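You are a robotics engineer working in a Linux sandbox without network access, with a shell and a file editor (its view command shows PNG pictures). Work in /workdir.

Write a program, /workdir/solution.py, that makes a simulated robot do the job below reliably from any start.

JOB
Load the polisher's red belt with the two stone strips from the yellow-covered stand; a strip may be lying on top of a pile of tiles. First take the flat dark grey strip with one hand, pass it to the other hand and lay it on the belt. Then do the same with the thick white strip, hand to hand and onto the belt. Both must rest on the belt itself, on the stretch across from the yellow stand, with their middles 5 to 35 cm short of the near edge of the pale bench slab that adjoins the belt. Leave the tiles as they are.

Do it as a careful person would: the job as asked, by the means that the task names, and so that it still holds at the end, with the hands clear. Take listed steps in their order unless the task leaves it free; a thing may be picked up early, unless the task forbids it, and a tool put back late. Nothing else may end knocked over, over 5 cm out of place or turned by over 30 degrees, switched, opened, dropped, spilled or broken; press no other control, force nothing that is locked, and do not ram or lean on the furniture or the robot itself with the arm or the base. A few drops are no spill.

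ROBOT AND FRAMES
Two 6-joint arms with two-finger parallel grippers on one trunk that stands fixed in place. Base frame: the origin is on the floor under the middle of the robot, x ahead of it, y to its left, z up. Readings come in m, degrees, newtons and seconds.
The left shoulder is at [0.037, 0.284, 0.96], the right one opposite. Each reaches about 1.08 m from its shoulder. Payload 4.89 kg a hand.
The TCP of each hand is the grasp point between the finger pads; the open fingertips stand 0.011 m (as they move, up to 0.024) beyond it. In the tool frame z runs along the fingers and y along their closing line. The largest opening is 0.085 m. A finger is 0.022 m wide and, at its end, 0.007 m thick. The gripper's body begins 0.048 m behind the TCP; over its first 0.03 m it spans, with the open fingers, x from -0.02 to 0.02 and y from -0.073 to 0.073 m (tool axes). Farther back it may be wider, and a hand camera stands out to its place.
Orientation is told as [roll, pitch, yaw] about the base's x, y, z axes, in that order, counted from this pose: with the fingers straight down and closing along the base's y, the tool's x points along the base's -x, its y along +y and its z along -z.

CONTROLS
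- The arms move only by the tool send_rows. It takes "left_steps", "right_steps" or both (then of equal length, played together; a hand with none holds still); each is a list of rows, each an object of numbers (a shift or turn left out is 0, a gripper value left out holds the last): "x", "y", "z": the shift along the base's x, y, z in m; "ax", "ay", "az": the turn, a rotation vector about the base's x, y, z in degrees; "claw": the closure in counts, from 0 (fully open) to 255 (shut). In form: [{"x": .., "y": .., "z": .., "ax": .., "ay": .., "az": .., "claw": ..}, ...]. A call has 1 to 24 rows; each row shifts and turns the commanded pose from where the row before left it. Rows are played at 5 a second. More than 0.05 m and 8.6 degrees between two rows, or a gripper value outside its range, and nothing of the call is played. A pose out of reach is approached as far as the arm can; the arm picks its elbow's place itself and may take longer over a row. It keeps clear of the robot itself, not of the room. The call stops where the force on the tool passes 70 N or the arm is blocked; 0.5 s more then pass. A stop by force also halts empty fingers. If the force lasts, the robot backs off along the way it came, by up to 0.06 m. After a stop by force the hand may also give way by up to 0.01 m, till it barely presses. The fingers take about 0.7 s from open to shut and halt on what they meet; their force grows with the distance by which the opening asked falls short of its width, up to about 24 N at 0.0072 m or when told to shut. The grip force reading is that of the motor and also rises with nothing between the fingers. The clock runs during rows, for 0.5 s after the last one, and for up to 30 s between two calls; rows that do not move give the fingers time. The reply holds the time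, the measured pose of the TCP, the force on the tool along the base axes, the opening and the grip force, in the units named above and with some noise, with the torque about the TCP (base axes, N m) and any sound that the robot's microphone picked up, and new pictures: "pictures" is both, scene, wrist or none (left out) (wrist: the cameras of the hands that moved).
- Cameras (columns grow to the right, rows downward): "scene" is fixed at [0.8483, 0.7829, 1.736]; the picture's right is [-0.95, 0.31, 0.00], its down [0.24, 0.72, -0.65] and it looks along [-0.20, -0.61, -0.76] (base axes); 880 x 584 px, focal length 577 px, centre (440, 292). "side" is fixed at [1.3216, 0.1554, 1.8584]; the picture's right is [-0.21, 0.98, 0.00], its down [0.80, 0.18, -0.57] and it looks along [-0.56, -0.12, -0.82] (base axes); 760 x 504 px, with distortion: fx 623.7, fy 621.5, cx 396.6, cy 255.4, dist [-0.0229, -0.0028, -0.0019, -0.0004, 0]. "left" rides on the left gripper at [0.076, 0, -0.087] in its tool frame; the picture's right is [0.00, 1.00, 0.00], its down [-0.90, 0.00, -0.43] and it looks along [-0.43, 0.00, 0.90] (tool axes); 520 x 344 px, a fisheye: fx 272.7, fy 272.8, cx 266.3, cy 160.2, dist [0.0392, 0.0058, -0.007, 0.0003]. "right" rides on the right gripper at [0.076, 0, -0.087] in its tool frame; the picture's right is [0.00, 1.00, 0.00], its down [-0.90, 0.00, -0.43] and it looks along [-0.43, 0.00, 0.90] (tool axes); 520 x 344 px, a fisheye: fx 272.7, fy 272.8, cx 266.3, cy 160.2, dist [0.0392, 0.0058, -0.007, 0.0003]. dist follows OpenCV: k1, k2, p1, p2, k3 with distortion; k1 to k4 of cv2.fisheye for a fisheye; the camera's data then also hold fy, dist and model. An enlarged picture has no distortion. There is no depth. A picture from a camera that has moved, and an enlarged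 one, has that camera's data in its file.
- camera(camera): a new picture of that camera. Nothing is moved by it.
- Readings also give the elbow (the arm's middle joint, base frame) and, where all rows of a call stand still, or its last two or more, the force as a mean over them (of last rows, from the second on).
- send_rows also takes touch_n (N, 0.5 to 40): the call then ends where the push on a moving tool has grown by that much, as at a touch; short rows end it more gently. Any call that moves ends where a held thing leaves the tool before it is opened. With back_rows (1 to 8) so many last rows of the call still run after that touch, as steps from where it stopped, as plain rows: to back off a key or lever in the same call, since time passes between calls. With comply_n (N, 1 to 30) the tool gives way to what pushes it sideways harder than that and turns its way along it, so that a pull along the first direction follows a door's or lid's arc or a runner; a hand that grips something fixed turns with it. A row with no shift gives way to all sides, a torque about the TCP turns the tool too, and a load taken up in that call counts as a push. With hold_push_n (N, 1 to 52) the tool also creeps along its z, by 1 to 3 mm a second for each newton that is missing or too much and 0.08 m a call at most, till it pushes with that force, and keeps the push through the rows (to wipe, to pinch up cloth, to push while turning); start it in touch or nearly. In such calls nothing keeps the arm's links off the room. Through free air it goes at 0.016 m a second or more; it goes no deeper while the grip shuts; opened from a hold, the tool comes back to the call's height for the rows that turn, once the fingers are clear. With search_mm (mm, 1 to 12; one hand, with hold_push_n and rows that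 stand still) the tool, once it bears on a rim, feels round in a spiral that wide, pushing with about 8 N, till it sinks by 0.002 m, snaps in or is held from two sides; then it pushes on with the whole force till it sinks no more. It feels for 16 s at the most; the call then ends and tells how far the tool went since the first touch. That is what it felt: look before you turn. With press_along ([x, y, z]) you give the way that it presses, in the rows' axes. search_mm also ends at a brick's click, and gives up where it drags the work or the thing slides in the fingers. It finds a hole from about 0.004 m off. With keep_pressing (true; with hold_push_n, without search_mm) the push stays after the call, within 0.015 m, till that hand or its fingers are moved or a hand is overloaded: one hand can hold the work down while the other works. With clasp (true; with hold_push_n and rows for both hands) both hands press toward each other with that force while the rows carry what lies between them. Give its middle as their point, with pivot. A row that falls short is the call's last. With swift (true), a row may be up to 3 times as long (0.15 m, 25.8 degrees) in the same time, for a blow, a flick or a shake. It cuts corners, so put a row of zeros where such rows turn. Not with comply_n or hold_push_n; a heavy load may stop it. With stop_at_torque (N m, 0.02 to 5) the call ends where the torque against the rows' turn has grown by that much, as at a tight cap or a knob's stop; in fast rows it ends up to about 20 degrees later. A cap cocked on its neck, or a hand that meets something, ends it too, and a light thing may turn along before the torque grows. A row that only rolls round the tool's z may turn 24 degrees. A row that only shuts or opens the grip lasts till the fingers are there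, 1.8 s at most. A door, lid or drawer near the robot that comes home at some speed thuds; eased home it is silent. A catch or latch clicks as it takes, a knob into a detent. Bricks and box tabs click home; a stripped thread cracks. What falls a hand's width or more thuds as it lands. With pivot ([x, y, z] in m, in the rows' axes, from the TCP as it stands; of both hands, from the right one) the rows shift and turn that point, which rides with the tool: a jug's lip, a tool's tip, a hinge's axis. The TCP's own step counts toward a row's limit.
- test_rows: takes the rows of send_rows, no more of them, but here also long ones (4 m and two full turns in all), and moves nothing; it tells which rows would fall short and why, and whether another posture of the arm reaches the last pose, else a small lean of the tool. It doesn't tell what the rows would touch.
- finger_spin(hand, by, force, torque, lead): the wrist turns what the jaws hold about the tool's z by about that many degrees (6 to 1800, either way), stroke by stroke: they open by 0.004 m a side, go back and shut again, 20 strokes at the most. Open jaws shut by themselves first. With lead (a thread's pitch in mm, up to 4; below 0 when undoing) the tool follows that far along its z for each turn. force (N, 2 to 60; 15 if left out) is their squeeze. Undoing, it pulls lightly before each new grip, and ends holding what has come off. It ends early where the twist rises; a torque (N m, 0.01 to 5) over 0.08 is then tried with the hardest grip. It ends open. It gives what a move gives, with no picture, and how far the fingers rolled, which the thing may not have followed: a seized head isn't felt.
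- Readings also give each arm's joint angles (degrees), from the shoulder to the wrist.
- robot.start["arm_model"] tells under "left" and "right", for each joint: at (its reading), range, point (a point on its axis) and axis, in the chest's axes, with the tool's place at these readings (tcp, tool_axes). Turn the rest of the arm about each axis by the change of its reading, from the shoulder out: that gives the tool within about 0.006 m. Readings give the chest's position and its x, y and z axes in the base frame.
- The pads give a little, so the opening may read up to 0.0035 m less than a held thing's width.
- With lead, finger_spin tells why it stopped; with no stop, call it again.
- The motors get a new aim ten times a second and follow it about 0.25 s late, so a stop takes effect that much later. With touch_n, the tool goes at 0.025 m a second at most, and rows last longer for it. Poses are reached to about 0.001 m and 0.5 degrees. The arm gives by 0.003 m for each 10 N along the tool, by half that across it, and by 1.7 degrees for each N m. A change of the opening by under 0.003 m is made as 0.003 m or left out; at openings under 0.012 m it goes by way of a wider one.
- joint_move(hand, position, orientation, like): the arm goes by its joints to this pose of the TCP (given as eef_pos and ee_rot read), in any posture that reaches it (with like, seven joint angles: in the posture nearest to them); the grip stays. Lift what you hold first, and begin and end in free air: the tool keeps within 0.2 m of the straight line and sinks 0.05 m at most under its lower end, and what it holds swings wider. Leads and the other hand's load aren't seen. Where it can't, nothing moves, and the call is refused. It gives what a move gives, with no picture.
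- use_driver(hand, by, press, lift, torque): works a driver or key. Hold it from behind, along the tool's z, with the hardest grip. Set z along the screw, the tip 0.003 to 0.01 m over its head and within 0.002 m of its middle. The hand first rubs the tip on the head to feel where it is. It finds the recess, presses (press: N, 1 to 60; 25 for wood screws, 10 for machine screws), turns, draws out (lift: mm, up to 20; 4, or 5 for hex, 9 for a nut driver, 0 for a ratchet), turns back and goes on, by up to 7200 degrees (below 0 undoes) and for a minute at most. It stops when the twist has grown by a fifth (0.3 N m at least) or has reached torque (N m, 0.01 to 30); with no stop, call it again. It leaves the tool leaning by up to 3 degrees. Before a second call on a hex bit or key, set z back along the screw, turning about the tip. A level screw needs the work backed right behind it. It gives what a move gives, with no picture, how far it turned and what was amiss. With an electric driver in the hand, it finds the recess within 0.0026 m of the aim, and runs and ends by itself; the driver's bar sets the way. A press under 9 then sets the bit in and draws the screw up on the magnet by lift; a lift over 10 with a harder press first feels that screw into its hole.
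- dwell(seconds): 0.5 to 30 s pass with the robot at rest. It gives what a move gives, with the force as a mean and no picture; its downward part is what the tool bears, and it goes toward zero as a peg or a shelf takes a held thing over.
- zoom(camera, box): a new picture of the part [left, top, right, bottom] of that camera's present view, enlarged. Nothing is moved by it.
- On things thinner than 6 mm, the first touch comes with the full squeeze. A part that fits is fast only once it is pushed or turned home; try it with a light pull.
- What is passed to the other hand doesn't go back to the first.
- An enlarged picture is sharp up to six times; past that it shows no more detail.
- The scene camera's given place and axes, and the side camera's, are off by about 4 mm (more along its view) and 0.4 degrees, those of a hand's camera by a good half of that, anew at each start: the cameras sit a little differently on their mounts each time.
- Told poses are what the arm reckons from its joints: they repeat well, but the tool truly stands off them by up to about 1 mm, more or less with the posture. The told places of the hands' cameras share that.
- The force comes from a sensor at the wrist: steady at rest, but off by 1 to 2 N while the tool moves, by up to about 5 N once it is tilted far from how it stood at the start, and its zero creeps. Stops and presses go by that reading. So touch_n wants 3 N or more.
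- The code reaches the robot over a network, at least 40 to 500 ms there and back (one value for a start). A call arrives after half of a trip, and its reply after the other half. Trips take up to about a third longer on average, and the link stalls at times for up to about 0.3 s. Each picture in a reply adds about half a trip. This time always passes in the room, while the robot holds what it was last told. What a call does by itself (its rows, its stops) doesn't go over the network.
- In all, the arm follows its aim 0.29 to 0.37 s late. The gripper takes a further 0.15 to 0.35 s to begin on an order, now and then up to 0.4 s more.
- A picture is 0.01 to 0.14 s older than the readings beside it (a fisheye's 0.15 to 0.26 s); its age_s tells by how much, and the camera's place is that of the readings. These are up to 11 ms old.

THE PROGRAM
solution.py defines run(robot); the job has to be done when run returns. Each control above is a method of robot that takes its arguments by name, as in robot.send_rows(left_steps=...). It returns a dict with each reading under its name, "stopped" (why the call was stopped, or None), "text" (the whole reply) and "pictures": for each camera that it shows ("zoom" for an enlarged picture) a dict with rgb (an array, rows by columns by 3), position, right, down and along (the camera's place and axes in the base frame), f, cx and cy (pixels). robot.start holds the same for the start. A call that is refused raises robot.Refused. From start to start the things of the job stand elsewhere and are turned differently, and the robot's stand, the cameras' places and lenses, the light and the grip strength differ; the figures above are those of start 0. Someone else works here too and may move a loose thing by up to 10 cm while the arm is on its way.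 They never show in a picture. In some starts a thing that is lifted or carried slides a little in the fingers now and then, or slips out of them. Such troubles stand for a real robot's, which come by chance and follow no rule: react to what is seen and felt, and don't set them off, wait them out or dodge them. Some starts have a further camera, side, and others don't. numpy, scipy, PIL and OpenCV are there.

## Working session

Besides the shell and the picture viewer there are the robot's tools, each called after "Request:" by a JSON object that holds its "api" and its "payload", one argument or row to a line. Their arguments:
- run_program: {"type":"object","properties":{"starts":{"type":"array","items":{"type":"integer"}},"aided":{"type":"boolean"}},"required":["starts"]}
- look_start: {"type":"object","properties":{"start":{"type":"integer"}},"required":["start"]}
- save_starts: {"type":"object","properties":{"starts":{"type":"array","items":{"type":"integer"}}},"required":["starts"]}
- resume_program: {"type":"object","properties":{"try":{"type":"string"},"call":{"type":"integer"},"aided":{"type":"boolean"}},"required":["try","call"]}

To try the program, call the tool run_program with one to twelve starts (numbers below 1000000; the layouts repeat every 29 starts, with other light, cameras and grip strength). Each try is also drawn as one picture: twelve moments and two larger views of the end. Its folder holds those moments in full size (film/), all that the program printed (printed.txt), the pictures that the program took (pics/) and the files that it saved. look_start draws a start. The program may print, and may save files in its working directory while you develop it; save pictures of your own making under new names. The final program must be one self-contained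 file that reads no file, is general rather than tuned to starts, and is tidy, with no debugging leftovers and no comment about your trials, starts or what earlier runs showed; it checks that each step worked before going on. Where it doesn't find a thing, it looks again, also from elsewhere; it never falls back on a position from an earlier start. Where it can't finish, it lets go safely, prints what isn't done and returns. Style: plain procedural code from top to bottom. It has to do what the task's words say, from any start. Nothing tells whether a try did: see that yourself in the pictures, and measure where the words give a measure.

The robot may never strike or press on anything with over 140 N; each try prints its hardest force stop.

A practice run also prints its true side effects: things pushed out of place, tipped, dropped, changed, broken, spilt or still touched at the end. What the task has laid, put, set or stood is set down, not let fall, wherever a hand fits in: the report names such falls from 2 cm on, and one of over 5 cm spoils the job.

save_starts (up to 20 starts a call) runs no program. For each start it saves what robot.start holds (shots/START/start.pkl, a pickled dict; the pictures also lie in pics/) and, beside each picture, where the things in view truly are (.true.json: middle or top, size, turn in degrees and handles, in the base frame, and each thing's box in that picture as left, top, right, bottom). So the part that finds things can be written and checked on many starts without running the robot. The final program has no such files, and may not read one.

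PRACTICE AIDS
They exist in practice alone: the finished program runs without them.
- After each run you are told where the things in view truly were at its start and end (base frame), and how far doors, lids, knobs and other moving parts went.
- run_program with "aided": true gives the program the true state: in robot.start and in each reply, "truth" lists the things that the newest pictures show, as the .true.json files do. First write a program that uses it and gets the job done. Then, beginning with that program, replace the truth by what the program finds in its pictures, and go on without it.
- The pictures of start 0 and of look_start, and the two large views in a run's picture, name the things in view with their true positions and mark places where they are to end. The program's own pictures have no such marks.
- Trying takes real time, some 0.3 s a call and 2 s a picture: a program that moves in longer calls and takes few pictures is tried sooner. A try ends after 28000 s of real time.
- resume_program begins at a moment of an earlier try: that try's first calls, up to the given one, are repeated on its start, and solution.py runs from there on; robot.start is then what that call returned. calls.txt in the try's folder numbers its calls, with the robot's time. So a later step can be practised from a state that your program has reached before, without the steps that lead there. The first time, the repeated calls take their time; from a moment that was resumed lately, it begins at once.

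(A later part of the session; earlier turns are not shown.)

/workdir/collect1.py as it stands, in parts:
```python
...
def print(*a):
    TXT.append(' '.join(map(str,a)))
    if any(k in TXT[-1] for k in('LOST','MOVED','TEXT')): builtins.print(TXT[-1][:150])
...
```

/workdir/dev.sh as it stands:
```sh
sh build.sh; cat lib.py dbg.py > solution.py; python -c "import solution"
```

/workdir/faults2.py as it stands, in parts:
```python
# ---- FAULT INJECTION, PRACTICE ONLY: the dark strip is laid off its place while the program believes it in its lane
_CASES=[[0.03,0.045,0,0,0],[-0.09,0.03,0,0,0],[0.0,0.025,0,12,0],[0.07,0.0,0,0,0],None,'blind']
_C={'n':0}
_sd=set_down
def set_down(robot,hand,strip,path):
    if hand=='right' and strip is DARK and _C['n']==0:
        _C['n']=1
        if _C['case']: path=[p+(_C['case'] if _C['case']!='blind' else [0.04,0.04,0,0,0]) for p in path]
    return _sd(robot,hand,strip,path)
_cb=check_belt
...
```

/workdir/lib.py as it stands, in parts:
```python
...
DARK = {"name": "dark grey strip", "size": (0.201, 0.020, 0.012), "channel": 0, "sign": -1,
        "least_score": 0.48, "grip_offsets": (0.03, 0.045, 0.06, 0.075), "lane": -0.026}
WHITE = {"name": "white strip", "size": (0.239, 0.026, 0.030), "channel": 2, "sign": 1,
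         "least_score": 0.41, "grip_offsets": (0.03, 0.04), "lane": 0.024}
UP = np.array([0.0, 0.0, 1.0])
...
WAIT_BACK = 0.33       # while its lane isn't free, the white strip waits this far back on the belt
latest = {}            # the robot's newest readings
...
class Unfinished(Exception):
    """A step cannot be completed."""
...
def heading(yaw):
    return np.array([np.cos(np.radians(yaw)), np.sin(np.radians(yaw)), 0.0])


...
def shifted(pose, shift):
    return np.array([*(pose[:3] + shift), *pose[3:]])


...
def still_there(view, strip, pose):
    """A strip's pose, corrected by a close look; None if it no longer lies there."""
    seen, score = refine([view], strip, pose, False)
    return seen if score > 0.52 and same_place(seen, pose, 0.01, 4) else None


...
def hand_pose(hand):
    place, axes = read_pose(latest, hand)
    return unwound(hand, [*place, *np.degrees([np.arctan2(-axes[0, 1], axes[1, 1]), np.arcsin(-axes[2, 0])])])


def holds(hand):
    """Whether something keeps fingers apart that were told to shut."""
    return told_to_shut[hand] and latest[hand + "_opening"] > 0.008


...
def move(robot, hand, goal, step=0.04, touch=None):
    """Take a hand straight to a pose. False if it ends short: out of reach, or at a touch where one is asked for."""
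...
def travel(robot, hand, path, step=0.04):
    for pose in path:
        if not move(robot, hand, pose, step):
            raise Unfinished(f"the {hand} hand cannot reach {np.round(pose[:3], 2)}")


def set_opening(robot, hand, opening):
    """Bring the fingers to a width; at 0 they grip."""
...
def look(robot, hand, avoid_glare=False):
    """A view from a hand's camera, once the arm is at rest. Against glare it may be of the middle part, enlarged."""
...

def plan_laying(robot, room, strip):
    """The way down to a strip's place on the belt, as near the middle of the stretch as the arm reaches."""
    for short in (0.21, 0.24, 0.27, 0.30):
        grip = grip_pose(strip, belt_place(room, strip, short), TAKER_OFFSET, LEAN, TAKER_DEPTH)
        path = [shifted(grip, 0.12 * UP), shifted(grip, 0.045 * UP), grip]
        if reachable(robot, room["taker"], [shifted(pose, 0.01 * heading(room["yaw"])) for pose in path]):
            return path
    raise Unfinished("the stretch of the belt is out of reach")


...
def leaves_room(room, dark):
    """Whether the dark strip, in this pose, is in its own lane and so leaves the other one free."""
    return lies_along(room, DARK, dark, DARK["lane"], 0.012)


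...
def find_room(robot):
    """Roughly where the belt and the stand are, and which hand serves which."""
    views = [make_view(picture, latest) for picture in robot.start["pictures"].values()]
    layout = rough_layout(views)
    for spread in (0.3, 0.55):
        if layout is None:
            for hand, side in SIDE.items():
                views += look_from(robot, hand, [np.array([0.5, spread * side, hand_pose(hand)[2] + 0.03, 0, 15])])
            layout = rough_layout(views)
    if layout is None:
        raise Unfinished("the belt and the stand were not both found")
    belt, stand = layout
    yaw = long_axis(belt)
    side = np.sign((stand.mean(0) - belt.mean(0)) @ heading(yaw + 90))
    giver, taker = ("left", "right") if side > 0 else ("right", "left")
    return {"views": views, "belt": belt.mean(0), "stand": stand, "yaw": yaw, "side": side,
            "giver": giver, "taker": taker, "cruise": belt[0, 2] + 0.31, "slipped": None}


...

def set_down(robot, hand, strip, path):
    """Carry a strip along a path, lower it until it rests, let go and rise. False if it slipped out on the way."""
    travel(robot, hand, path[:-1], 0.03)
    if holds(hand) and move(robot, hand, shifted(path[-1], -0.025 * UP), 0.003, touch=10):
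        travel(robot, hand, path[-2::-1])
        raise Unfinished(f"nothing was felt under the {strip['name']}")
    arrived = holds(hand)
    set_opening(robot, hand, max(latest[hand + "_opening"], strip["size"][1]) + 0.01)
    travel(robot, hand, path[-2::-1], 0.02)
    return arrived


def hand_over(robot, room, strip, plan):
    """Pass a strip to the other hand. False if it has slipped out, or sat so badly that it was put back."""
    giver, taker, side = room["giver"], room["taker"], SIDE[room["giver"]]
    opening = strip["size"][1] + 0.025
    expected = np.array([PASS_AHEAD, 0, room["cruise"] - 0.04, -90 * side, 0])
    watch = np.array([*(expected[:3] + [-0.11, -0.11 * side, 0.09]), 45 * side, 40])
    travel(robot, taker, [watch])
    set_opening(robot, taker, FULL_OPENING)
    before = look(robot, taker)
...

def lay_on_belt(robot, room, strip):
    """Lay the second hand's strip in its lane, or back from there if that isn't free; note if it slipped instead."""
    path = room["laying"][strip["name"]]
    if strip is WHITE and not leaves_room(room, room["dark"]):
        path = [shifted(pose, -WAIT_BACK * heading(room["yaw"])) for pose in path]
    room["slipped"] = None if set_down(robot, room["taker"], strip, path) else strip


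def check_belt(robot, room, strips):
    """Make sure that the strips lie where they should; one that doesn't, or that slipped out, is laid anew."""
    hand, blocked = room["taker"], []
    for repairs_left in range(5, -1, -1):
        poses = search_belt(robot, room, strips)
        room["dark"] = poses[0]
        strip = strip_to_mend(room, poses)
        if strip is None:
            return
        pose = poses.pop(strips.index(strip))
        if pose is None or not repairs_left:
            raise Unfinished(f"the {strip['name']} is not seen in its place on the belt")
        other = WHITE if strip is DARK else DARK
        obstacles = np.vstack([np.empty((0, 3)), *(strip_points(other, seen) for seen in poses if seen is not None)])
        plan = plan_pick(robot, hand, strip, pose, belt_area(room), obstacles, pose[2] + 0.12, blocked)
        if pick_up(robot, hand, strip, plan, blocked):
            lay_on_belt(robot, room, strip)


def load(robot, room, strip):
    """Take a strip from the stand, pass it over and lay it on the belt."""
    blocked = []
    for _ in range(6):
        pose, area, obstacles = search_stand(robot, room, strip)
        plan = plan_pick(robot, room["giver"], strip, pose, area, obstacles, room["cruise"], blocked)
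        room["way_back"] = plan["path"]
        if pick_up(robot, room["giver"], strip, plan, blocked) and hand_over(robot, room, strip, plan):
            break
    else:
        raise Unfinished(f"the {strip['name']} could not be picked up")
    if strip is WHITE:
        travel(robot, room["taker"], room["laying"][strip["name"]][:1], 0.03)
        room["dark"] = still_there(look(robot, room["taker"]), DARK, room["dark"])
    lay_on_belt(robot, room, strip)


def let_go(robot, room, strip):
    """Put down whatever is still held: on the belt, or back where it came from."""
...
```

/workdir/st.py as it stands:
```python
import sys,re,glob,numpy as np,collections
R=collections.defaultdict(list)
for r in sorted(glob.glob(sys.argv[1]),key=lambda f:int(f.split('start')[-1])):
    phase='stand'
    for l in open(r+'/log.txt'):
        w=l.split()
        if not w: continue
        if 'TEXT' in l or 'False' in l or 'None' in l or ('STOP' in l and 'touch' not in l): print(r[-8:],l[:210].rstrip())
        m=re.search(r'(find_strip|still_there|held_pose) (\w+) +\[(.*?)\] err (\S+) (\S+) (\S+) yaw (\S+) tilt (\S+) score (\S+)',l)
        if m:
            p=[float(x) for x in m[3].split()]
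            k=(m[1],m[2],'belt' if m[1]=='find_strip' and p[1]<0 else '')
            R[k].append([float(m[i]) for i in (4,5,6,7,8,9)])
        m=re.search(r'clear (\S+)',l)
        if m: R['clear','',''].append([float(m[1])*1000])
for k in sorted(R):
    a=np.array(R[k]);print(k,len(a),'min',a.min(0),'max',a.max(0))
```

View /workdir/v/m1.png

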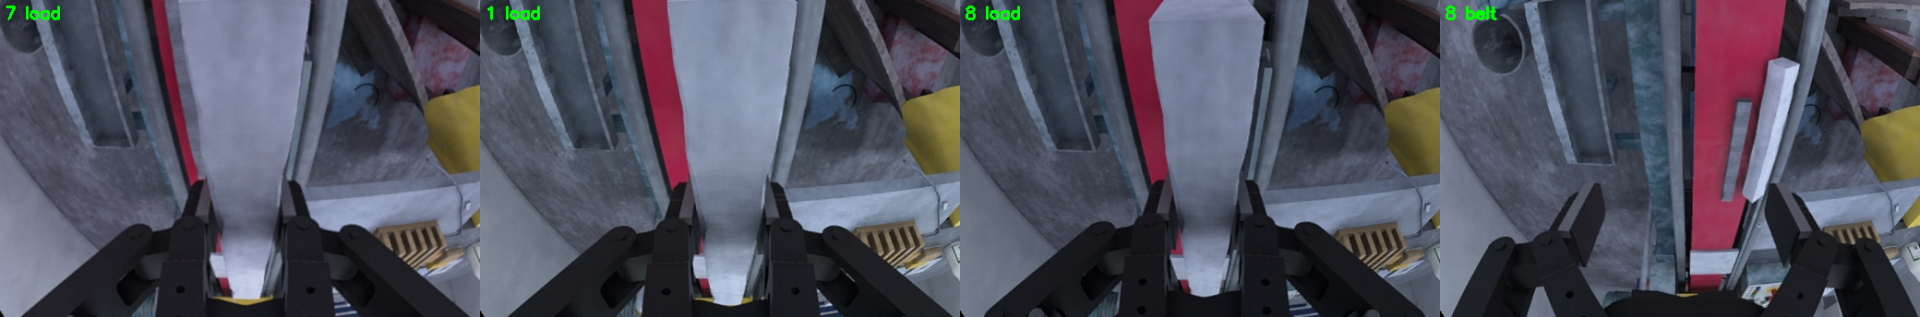

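```bash
cd /workdir && python - <<'EOF'
import re,glob,numpy as np
D=[]
for f in glob.glob('runs/0[123]*/log.txt'):
    L=open(f).read().split('\n');pl=[l for l in L if 'plan_laying' in l]
    if not pl or int(f[5:8])<14 or int(f[5:8]) in (21,22,23,24,25,34): continue
    z=float(re.search(r'\[(.*?)\]',pl[-1]).group(1).split()[2])
    for l in L:
        m=re.search(r"touch \[\('right', \[(.*?)\]",l)
        if m: D.append(((float(m.group(1).split(',')[2])-z)*1000,f[5:-8]))
D.sort();print(len(D),np.percentile([d[0] for d in D],[0,5,50,95]).round(1),[(round(a,1),b) for a,b in D[-8:]])
def sub(f,a,b):
    s=open(f).read();assert s.count(a)==1,(f,a,s.count(a));open(f,'w').write(s.replace(a,b))
def between(f,a,b,new):
    s=open(f).read();i=s.index(a);j=s.index(b,i) if b else len(s);open(f,'w').write(s[:i]+new+s[j:])
between('src/f_job.py','def set_down(','def hand_over(','''def set_down(robot, hand, strip, path, leeway=np.inf):
    """Carry a strip along a path, lower it until it rests, let go and rise. False if it slipped out on the way.

    Where it comes to rest higher than the path's end by more than the leeway, the hand keeps hold of it.
    """
    travel(robot, hand, path[:-1], 0.03)
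    if holds(hand) and move(robot, hand, shifted(path[-1], -0.025 * UP), 0.003, touch=10):
        travel(robot, hand, path[-2::-1])
        raise Unfinished(f"nothing was felt under the {strip['name']}")
    arrived = holds(hand)
    if hand_pose(hand)[2] < path[-1][2] + leeway:
        set_opening(robot, hand, max(latest[hand + "_opening"], strip["size"][1]) + 0.01)
    travel(robot, hand, path[-2::-1], 0.02)
    return arrived


''')
between('src/f_job.py','def lay_on_belt(','def check_belt(','''def lay_on_belt(robot, room, strip, leeway=np.inf):
    """Lay the second hand's strip in its lane, or back from there if that isn't free; note if it slipped instead."""
    hand, path, laid = room["taker"], room["laying"][strip["name"]], False
    if strip is DARK or leaves_room(room, room["dark"]):
        laid = set_down(robot, hand, strip, path, leeway)
    if holds(hand):
        laid = set_down(robot, hand, strip, [shifted(pose, -WAIT_BACK * heading(room["yaw"])) for pose in path])
    room["slipped"] = None if laid else strip


''')
sub('src/f_job.py','''    if strip is WHITE:
        travel(robot, room["taker"], room["laying"][strip["name"]][:1], 0.03)
        room["dark"] = still_there(look(robot, room["taker"]), DARK, room["dark"])
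    lay_on_belt(robot, room, strip)
''','''    if strip is DARK:
        lay_on_belt(robot, room, strip)
    else:
        beside = shifted(room["laying"][strip["name"]][0], 0.07 * room["toward"])
        travel(robot, room["taker"], [beside], 0.03)
        room["dark"] = still_there(look(robot, room["taker"]), DARK, room["dark"])
        lay_on_belt(robot, room, strip, leeway=DARK["size"][2])
''')
sub('faults2.py','def set_down(robot,hand,strip,path):','def set_down(robot,hand,strip,path,*a):')
sub('faults2.py','return _sd(robot,hand,strip,path)','return _sd(robot,hand,strip,path,*a)')
sub('faults2.py',"[0.0,0.025,0,12,0],[0.07,0.0,0,0,0]","None,None")
sub('faults.py','def set_down(robot,hand,strip,path):','def set_down(robot,hand,strip,path,*a):')
sub('faults.py','return _sd(robot,hand,strip,path)','return _sd(robot,hand,strip,path,*a)')
EOF
sh dev.sh; awk 'length>120' lib.py; cat faults2.py >> solution.py
```

```text
86 [ 1.1  1.5  6.6 12.3] [(11.0, '016_start67'), (11.0, '033_start67'), (11.4, '016_start67'), (12.6, '033_start55'), (12.8, '033_start55'), (36.6, '033_start61'), (36.6, '033_start61'), (36.6, '033_start61')]
```

Request:
{"api": "run_program", "payload": {
  "starts": [1,5,7,8],
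  "aided": true
}}

```text
start 1: the program ran to its end; ended at 356 s after 200 calls; force stops 0; side effects: none; picture: runs/035_start1/film.png
truly, at the start (base frame, m): broken stone strip middle [0.684, 0.414, 0.806], turned -99.0 degrees; start of the belt top [0.8, -0.406, 0.83], turned -90.0 degrees; stone strip middle [0.869, 0.415, 0.984], turned 0.0 degrees
truly, at the end (base frame, m): broken stone strip middle [0.815, -0.44, 0.836], turned 0.0 degrees; start of the belt top [0.8, -0.406, 0.83], turned -90.0 degrees; stone strip middle [0.816, -0.39, 0.845], turned 180.0 degrees
truly, parts that move: far guide roller turns from 0 (shut) to 360 (open) degrees: 0 at the start, 0 to 0 on the way, 0 at the end; near guide roller turns from 0 (shut) to 360 (open) degrees: 0 at the start, 0 to 0 on the way, 0 at the end; tail drum turns from 0 (shut) to 360 (open) degrees: 0 at the start, 0 to 0 on the way, 0 at the end
practice fault: [0.03, 0.045, 0, 0, 0]
Both strips lie on the belt.

start 5: the program ran to its end; ended at 288 s after 169 calls; force stops 0; side effects: none; picture: runs/035_start5/film.png
truly, at the start (base frame, m): broken stone strip middle [0.671, 0.383, 0.806], turned -92.0 degrees; start of the belt top [0.8, -0.406, 0.83], turned -90.0 degrees; stone strip middle [0.869, 0.415, 0.984], turned 0.0 degrees
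truly, at the end (base frame, m): broken stone strip middle [0.83, -0.442, 0.836], turned 0.0 degrees; start of the belt top [0.8, -0.406, 0.83], turned -90.0 degrees; stone strip middle [0.828, -0.391, 0.845], turned 180.0 degrees
truly, parts that move: far guide roller turns from 0 (shut) to 360 (open) degrees: 0 at the start, 0 to 0 on the way, 0 at the end; near guide roller turns from 0 (shut) to 360 (open) degrees: 0 at the start, 0 to 0 on the way, 0 at the end
practice fault: None
Both strips lie on the belt.

start 7: the program ran to its end; ended at 249 s after 131 calls; force stops 0; side effects: none; picture: runs/035_start7/film.png
truly, at the start (base frame, m): broken stone strip middle [0.68, 0.344, 0.806], turned -83.0 degrees; start of the belt top [0.8, -0.456, 0.83], turned -90.0 degrees; stone strip middle [0.869, 0.365, 0.984], turned 0.0 degrees; raw tile middle [0.868, 0.372, 0.964], turned -85.0 degrees; raw tile middle [0.877, 0.37, 0.954], turned -87.0 degrees; raw tile middle [0.873, 0.372, 0.944], turned -88.0 degrees
truly, at the end (base frame, m): broken stone strip middle [0.826, -0.489, 0.836], turned 0.0 degrees; start of the belt top [0.8, -0.456, 0.83], turned -90.0 degrees; stone strip middle [0.825, -0.439, 0.845], turned -180.0 degrees
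truly, parts that move: far guide roller turns from 0 (shut) to 360 (open) degrees: 0 at the start, 0 to 0 on the way, 0 at the end; near guide roller turns from 0 (shut) to 360 (open) degrees: 0 at the start, 0 to 0 on the way, 0 at the end
practice fault: None
Both strips lie on the belt.

start 8: the program ran to its end; ended at 373 s after 222 calls; force stops 0; side effects: none; picture: runs/035_start8/film.png
truly, at the start (base frame, m): broken stone strip middle [0.686, 0.373, 0.806], turned -108.0 degrees; start of the belt top [0.8, -0.456, 0.83], turned -90.0 degrees; stone strip middle [0.869, 0.365, 0.984], turned 0.0 degrees
truly, at the end (base frame, m): broken stone strip middle [0.816, -0.492, 0.836], turned 0.0 degrees; start of the belt top [0.8, -0.456, 0.83], turned -90.0 degrees; stone strip middle [0.816, -0.442, 0.845], turned 180.0 degrees
truly, parts that move: far guide roller turns from 0 (shut) to 360 (open) degrees: 0 at the start, 0 to 0 on the way, 0 at the end; near guide roller turns from 0 (shut) to 360 (open) degrees: 0 at the start, 0 to 0 on the way, 0 at the end; tail drum turns from 0 (shut) to 360 (open) degrees: 0 at the start, 0 to 0 on the way, 0 at the end
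practice fault: blind
Both strips lie on the belt.
```

```bash
cd /workdir && python st.py 'runs/035_start5' | head -4; grep -h 'still_there dark' runs/035_start[57]/log.txt | cut -c1-140; python - <<'EOF'
import re,glob,numpy as np
D=[]
for f in glob.glob('runs/0[123]*/log.txt'):
    z=[float(m.split(',')[2]) for m in re.findall(r"touch \[\('right', \[(.*?)\]",open(f).read())]
    if len(z)==2 and int(f[5:8])>=14: D.append(round((z[1]-z[0])*1000,1))
print(len(D),sorted(D)[:4],sorted(D)[-4:])
def sub(f,a,b):
    s=open(f).read();assert s.count(a)==1,(f,a,s.count(a));open(f,'w').write(s.replace(a,b))
def between(f,a,b,new):
    s=open(f).read();i=s.index(a);j=s.index(b,i) if b else len(s);open(f,'w').write(s[:i]+new+s[j:])
between('src/f_job.py','def set_down(','def hand_over(','''def set_down(robot, hand, strip, path, highest=np.inf):
    """Carry a strip along a path, lower it until it rests, let go unless that is too high, and rise.

    Gives the hand's height as the strip came to rest; None if it slipped out on the way.
    """
    travel(robot, hand, path[:-1], 0.03)
    if holds(hand) and move(robot, hand, shifted(path[-1], -0.025 * UP), 0.003, touch=10):
        travel(robot, hand, path[-2::-1])
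        raise Unfinished(f"nothing was felt under the {strip['name']}")
    height = hand_pose(hand)[2] if holds(hand) else None
    if height is None or height < highest:
        set_opening(robot, hand, max(latest[hand + "_opening"], strip["size"][1]) + 0.01)
    travel(robot, hand, path[-2::-1], 0.02)
    return height


''')
between('src/f_job.py','def lay_on_belt(','def check_belt(','''def lay_on_belt(robot, room, strip, highest=np.inf):
    """Lay the second hand's strip in its lane, or back from there if that isn't free; note if it slipped instead."""
    hand, path, height = room["taker"], room["laying"][strip["name"]], None
    if strip is DARK or leaves_room(room, room["dark"]):
        height = set_down(robot, hand, strip, path, highest)
    if holds(hand):
        height = set_down(robot, hand, strip, [shifted(pose, -WAIT_BACK * heading(room["yaw"])) for pose in path])
    room.update(laid_at=height, slipped=strip if height is None else None)


''')
sub('src/f_job.py','leeway=DARK["size"][2])','highest=room["laid_at"] + DARK["size"][2] / 2)')
sub('src/f_job.py',', "slipped": None}','}')
sub('faults2.py','path,*a):','path,*a,**k):')
EOF
sh dev.sh; awk 'length>120' lib.py; cat faults.py >> solution.py; sed -n '/^def pick_up/,/^def set_down/p;/^def load/,$p' src/f_job.py
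```

```text
5_start5   69.2 pick_up False (0.1s)
5_start5  184.2 strip_to_mend None (0.0s)
5_start5  285.3 strip_to_mend None (0.0s)
('clear', '', '') 3 min [25.] max [25.]
  58.4 still_there dark  [ 0.669  0.386  0.801 88.     0.   ] err 2.6 1.7 -5.0 yaw 0.0 tilt 0 score 0.77 (0.0s)
 114.4 still_there dark  [ 0.7    0.447  0.802 88.5    0.   ] err 5.6 2.5 -4.0 yaw 0.5 tilt 0 score 0.68 (0.0s)
 263.8 still_there dark  [ 0.832 -0.443  0.834  0.     0.   ] err 2.1 -1.1 -2.0 yaw 0.0 tilt 0 score 0.82 (0.0s)
  60.6 still_there dark  [ 0.68   0.348  0.8   97.     0.   ] err 3.5 -0.1 -6.0 yaw 0.0 tilt 0 score 0.76 (0.0s)
 221.1 still_there dark  [ 0.826 -0.491  0.832  0.5    0.   ] err -0.2 -2.4 -4.0 yaw 0.5 tilt 0 score 0.82 (0.0s)
43 [-0.7, -0.7, -0.5, -0.5] [0.0, 0.1, 0.1, 11.4]
def pick_up(robot, hand, strip, plan, blocked):
    """Go down to a strip, grip it and lift it. False, with the hand back up, if it has moved or slipped."""
    top, aside, above, grip = plan["path"]
    travel(robot, hand, [top])
    set_opening(robot, hand, strip["size"][1] + 0.025)
    if move(robot, hand, aside, 0.01, touch=5) and move(robot, hand, above, 0.01, touch=5):
        pose = still_there(look(robot, hand, avoid_glare=True), strip, plan["pose"])
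        if pose is not None:
            grip_lying(robot, hand, strip, grip_pose(strip, pose, plan["offset"], plan["lean"]), blocked)
    else:
        blocked.append(grip)
    height = max(hand_pose(hand)[2] + 0.01, above[2])
    way_up = [shifted(pose, UP * (height - pose[2])) for pose in (hand_pose(hand), aside)]
    travel(robot, hand, [*way_up, top], 0.02)
    return holds(hand)


def set_down(robot, hand, strip, path, highest=np.inf):
def load(robot, room, strip):
    """Take a strip from the stand, pass it over and lay it on the belt."""
    blocked = []
    for _ in range(6):
        pose, area, obstacles = search_stand(robot, room, strip)
        plan = plan_pick(robot, room["giver"], strip, pose, area, obstacles, room["cruise"], blocked)
        room["way_back"] = plan["path"]
        if pick_up(robot, room["giver"], strip, plan, blocked) and hand_over(robot, room, strip, plan):
            break
    else:
        raise Unfinished(f"the {strip['name']} could not be picked up")
    if strip is DARK:
        lay_on_belt(robot, room, strip)
    else:
        beside = shifted(room["laying"][strip["name"]][0], 0.07 * room["toward"])
        travel(robot, room["taker"], [beside], 0.03)
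        room["dark"] = still_there(look(robot, room["taker"]), DARK, room["dark"])
        lay_on_belt(robot, room, strip, highest=room["laid_at"] + DARK["size"][2] / 2)


def let_go(robot, room, strip):
    """Put down whatever is still held: on the belt, or back where it came from."""
    try:
        if holds(room["giver"]) and holds(room["taker"]):
            set_opening(robot, room["giver"], FULL_OPENING)
            move(robot, room["giver"], shifted(hand_pose(room["giver"]), 0.08 * UP))
        if holds(room["taker"]):
            park(robot, room, room["giver"])
            lay_on_belt(robot, room, strip)
        elif holds(room["giver"]):
            set_down(robot, room["giver"], strip, room["way_back"])
    except (Unfinished, robot.Refused) as trouble:
        print(f"The {strip['name']} could not be put down: {trouble}.")


def run(robot):
    latest.update(robot.start)
    told_to_shut.update(left=False, right=False)
    room, laid, strip = None, [], DARK
    try:
        room = find_room(robot)
        first_look = poses_about(near_end(room["stand"], room["yaw"]), room["yaw"], [(0.1, 0)], room["cruise"], 0)
        update_stand(room, look_from(robot, room["giver"], first_look, avoid_glare=True))
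        measure_belt(robot, room)
        room["laying"] = {each["name"]: plan_laying(robot, room, each) for each in (DARK, WHITE)}
        for strip in (DARK, WHITE):
            load(robot, room, strip)
            check_belt(robot, room, laid + [strip])
            laid.append(strip)
        park(robot, room, room["taker"])
        print("Both strips lie on the belt.")
    except (Unfinished, robot.Refused) as trouble:
        if room:
            let_go(robot, room, strip)
        missing = " and the ".join(each["name"] for each in (DARK, WHITE) if each not in laid)
        undone = f"laying the {missing} on the belt" if missing else "drawing the hand back"
        print(f"Stopped: {trouble}. Not done, or not checked: {undone}.")
```

```bash
cd /workdir && sed -n 9,16p runs/035_start5/log.txt | cut -c1-170; python - <<'EOF'
def sub(f,a,b):
    s=open(f).read();assert s.count(a)==1,(f,a,s.count(a));open(f,'w').write(s.replace(a,b))
f='src/f_job.py'
sub(f,'''        room["way_back"] = plan["path"]
''','''        room.update(carried=strip, way_back=plan["path"])
''')
sub(f,'''pose[2] + 0.12, blocked)
''','''pose[2] + 0.12, blocked)
        room["carried"] = strip
''')
sub(f,'''def let_go(robot, room, strip):
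    """Put down whatever is still held: on the belt, or back where it came from."""
''','''def let_go(robot, room):
    """Put down whatever is still held: on the belt, or back where it came from."""
    strip = room["carried"]
''')
sub(f,'room, laid, strip = None, [], DARK','room, laid = {}, []')
sub(f,'''        if room:
            let_go(robot, room, strip)''','''        if "carried" in room:
            let_go(robot, room)''')
EOF
sh dev.sh; awk 'length>120' lib.py; cat faults.py >> solution.py
```

```text
  28.8 plan_pick off 0.030 lean 18 grip [ 0.671  0.355  0.821 88.5   18.   ] shift [0. 0.] clear 0.025 (2.3s)
  45.0 set_opening left 0.045 -> 0.0452 0.1 at [ 0.67   0.356  1.13  88.563 18.3  ] (0.0s)
  58.4 still_there dark  [ 0.669  0.386  0.801 88.     0.   ] err 2.6 1.7 -5.0 yaw 0.0 tilt 0 score 0.77 (0.0s)
  59.5   STOP send_rows stopped in row 18 (left hand): touch [('left', [0.6684, 0.3556, 0.8359], [-0.2, -1.9, 0.2])]
  63.7 grip_lying planned [ 0.668  0.356  0.821 88.    18.   ] (0.0s)
  69.2 pick_up False (0.1s)
  71.4 set_opening left 0.085 -> 0.0853 0.2 at [ 0.67   0.354  1.13  88.538 18.   ] (0.0s)
  85.6 update_stand near [0.636 0.484 0.8  ] n 732 (0.2s)
```

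Request:
{"api": "run_program", "payload": {
  "starts": [1,5,6,8,9,10,21,23],
  "aided": true
}}

```text
start 1: the program ran to its end; ended at 285 s after 162 calls; force stops 0; side effects: none; picture: runs/036_start1/film.png
truly, at the start (base frame, m): broken stone strip middle [0.684, 0.414, 0.806], turned -99.0 degrees; start of the belt top [0.8, -0.406, 0.83], turned -90.0 degrees; stone strip middle [0.869, 0.415, 0.984], turned 0.0 degrees
truly, at the end (base frame, m): broken stone strip middle [0.818, -0.439, 0.836], turned 0.0 degrees; start of the belt top [0.8, -0.406, 0.83], turned -90.0 degrees; stone strip middle [0.816, -0.39, 0.845], turned 180.0 degrees
truly, parts that move: far guide roller turns from 0 (shut) to 360 (open) degrees: 0 at the start, 0 to 0 on the way, 0 at the end; near guide roller turns from 0 (shut) to 360 (open) degrees: 0 at the start, 0 to 0 on the way, 0 at the end
practice fault: white_slip
Both strips lie on the belt.

start 5: the program ran to its end; ended at 275 s after 173 calls; force stops 0; side effects: stone strip was let fall 4 cm into its place; picture: runs/036_start5/film.png
truly, at the start (base frame, m): broken stone strip middle [0.671, 0.383, 0.806], turned -92.0 degrees; start of the belt top [0.8, -0.406, 0.83], turned -90.0 degrees; stone strip middle [0.869, 0.415, 0.984], turned 0.0 degrees
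truly, at the end (base frame, m): broken stone strip middle [0.825, -0.441, 0.836], turned 0.0 degrees; start of the belt top [0.8, -0.406, 0.83], turned -90.0 degrees; stone strip middle [0.823, -0.391, 0.845], turned 180.0 degrees
truly, parts that move: far guide roller turns from 0 (shut) to 360 (open) degrees: 0 at the start, 0 to 0 on the way, 0 at the end; near guide roller turns from 0 (shut) to 360 (open) degrees: 0 at the start, 0 to 0 on the way, 0 at the end
practice fault: taker_slip_white
Both strips lie on the belt.

start 6: the program ran to its end; ended at 390 s after 207 calls; force stops 0; side effects: none; picture: runs/036_start6/film.png
truly, at the start (base frame, m): broken stone strip middle [0.688, 0.448, 0.806], turned 87.0 degrees; start of the belt top [0.8, -0.406, 0.83], turned -90.0 degrees; stone strip middle [0.869, 0.415, 0.984], turned 0.0 degrees
truly, at the end (base frame, m): broken stone strip middle [0.824, -0.442, 0.836], turned -180.0 degrees; start of the belt top [0.8, -0.406, 0.83], turned -90.0 degrees; stone strip middle [0.83, -0.393, 0.845], turned -180.0 degrees
truly, parts that move: far guide roller turns from 0 (shut) to 360 (open) degrees: 0 at the start, 0 to 0 on the way, 0 at the end; near guide roller turns from 0 (shut) to 360 (open) degrees: 0 at the start, 0 to 0 on the way, 0 at the end; tail drum turns from 0 (shut) to 360 (open) degrees: 0 at the start, 0 to 0 on the way, 0 at the end
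practice fault: taker_slip_dark
Both strips lie on the belt.

start 8: the program ran to its end; ended at 298 s after 177 calls; force stops 0; side effects: none; picture: runs/036_start8/film.png
truly, at the start (base frame, m): broken stone strip middle [0.686, 0.373, 0.806], turned -108.0 degrees; start of the belt top [0.8, -0.456, 0.83], turned -90.0 degrees; stone strip middle [0.869, 0.365, 0.984], turned 0.0 degrees
truly, at the end (base frame, m): broken stone strip middle [0.823, -0.491, 0.836], turned -1.0 degrees; start of the belt top [0.8, -0.456, 0.83], turned -90.0 degrees; stone strip middle [0.816, -0.442, 0.845], turned 180.0 degrees
truly, parts that move: far guide roller turns from 0 (shut) to 360 (open) degrees: 0 at the start, 0 to 0 on the way, 0 at the end; near guide roller turns from 0 (shut) to 360 (open) degrees: 0 at the start, 0 to 0 on the way, 0 at the end; tail drum turns from 0 (shut) to 360 (open) degrees: 0 at the start, 0 to 0 on the way, 0 at the end
practice fault: misplace_white
Both strips lie on the belt.

start 9: the program ran to its end; ended at 349 s after 159 calls; force stops 0; side effects: none; picture: runs/036_start9/film.png
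truly, at the start (base frame, m): broken stone strip middle [0.755, 0.356, 0.806], turned -84.0 degrees; start of the belt top [0.85, -0.456, 0.83], turned -90.0 degrees; stone strip middle [0.919, 0.365, 0.984], turned 0.0 degrees
truly, at the end (base frame, m): broken stone strip middle [0.874, -0.491, 0.836], turned 0.0 degrees; start of the belt top [0.85, -0.456, 0.83], turned -90.0 degrees; stone strip middle [0.877, -0.44, 0.845], turned 180.0 degrees
truly, parts that move: far guide roller turns from 0 (shut) to 360 (open) degrees: 0 at the start, 0 to 0 on the way, 0 at the end; near guide roller turns from 0 (shut) to 360 (open) degrees: 0 at the start, 0 to 0 on the way, 0 at the end
practice fault: misplace_dark
Both strips lie on the belt.

start 10: the program ran to its end; ended at 413 s after 197 calls; force stops 0; side effects: none; picture: runs/036_start10/film.png
truly, at the start (base frame, m): broken stone strip middle [0.712, 0.431, 0.806], turned 91.0 degrees; start of the belt top [0.85, -0.406, 0.83], turned -90.0 degrees; stone strip middle [0.919, 0.415, 0.984], turned 0.0 degrees
truly, at the end (base frame, m): broken stone strip middle [0.876, -0.443, 0.836], turned 0.0 degrees; start of the belt top [0.85, -0.406, 0.83], turned -90.0 degrees; stone strip middle [0.879, -0.393, 0.845], turned 180.0 degrees
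truly, parts that move: far guide roller turns from 0 (shut) to 360 (open) degrees: 0 at the start, 0 to 0 on the way, 0 at the end; near guide roller turns from 0 (shut) to 360 (open) degrees: 0 at the start, 0 to 0 on the way, 0 at the end
practice fault: bad_hold_dark
Both strips lie on the belt.

start 21: the program ran to its end; ended at 93 s after 52 calls; force stops 0; side effects: none; picture: runs/036_start21/film.png
truly, at the start (base frame, m): broken stone strip middle [0.676, 0.395, 0.806], turned 101.0 degrees; start of the belt top [0.8, -0.406, 0.83], turned -90.0 degrees; stone strip middle [0.869, 0.415, 0.984], turned 0.0 degrees; raw tile middle [0.868, 0.421, 0.964], turned -85.0 degrees
truly, at the end (base frame, m): broken stone strip middle [0.677, 0.394, 0.806], turned 101.0 degrees; start of the belt top [0.8, -0.406, 0.83], turned -90.0 degrees; stone strip middle [0.869, 0.415, 0.984], turned 0.0 degrees; raw tile middle [0.868, 0.421, 0.964], turned -85.0 degrees; raw tile middle [0.877, 0.42, 0.954], turned -87.0 degrees; raw tile middle [0.873, 0.422, 0.944], turned -88.0 degrees; raw tile middle [0.871, 0.423, 0.934], turned -87.0 degrees; raw tile middle [0.868, 0.423, 0.924], turned -88.0 degrees; raw tile middle [0.877, 0.421, 0.914], turned -88.0 degrees; raw tile middle [0.874, 0.419, 0.904], turned -88.0 degrees; raw tile middle [0.869, 0.419, 0.894], turned -89.0 degrees; raw tile middle [0.868, 0.418, 0.884], turned -87.0 degrees; raw tile middle [0.877, 0.419, 0.874], turned -86.0 degrees; raw tile middle [0.873, 0.42, 0.864], turned -85.0 degrees; raw tile middle [0.871, 0.42, 0.854], turned -86.0 degrees; raw tile middle [0.867, 0.419, 0.845], turned -86.0 degrees
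practice fault: fail_giver
Stopped: fault. Not done, or not checked: laying the dark grey strip and the white strip on the belt.

start 23: the program ran to its end; ended at 136 s after 62 calls; force stops 0; side effects: none; picture: runs/036_start23/film.png
truly, at the start (base frame, m): broken stone strip middle [0.693, 0.42, 0.806], turned -83.0 degrees; start of the belt top [0.8, -0.406, 0.83], turned -90.0 degrees; stone strip middle [0.869, 0.415, 0.984], turned 0.0 degrees; raw tile middle [0.868, 0.422, 0.964], turned -85.0 degrees
truly, at the end (base frame, m): broken stone strip middle [0.824, -0.44, 0.836], turned 0.0 degrees; start of the belt top [0.8, -0.406, 0.83], turned -90.0 degrees; stone strip middle [0.869, 0.415, 0.984], turned 0.0 degrees
truly, parts that move: far guide roller turns from 0 (shut) to 360 (open) degrees: 0 at the start, 0 to 0 on the way, 0 at the end; near guide roller turns from 0 (shut) to 360 (open) degrees: 0 at the start, 0 to 0 on the way, 0 at the end
practice fault: fail_taker
Stopped: fault. Not done, or not checked: laying the dark grey strip and the white strip on the belt.
```

```bash
cd /workdir && ls && cat build.sh && wc -l src/*.py
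```

```text
base.py
build.sh
cam.py
col.py
collect1.py
dbg.py
dev.sh
ex.py
faults.py
faults2.py
kin.py
ld.py
lib.py
logs.py
lp.py
mont.py
pics
pm.py
runs
shots
slides.py
solution.py
src
st.py
start0
t0.py
t1.py
t10.py
t11.py
t12.py
t13.py
t14.py
t15.py
t16.py
t17.py
t18.py
t19.py
t2.py
t20.py
t3.py
t4.py
t5.py
t6.py
t7.py
t8.py
t9.py
tab.py
v
cat src/[a-z]_*.py > ${1:-lib.py}
  111 src/a_head.py
  209 src/b_see.py
   77 src/c_room.py
  108 src/d_move.py
  102 src/e_plan.py
  270 src/f_job.py
  877 total
```

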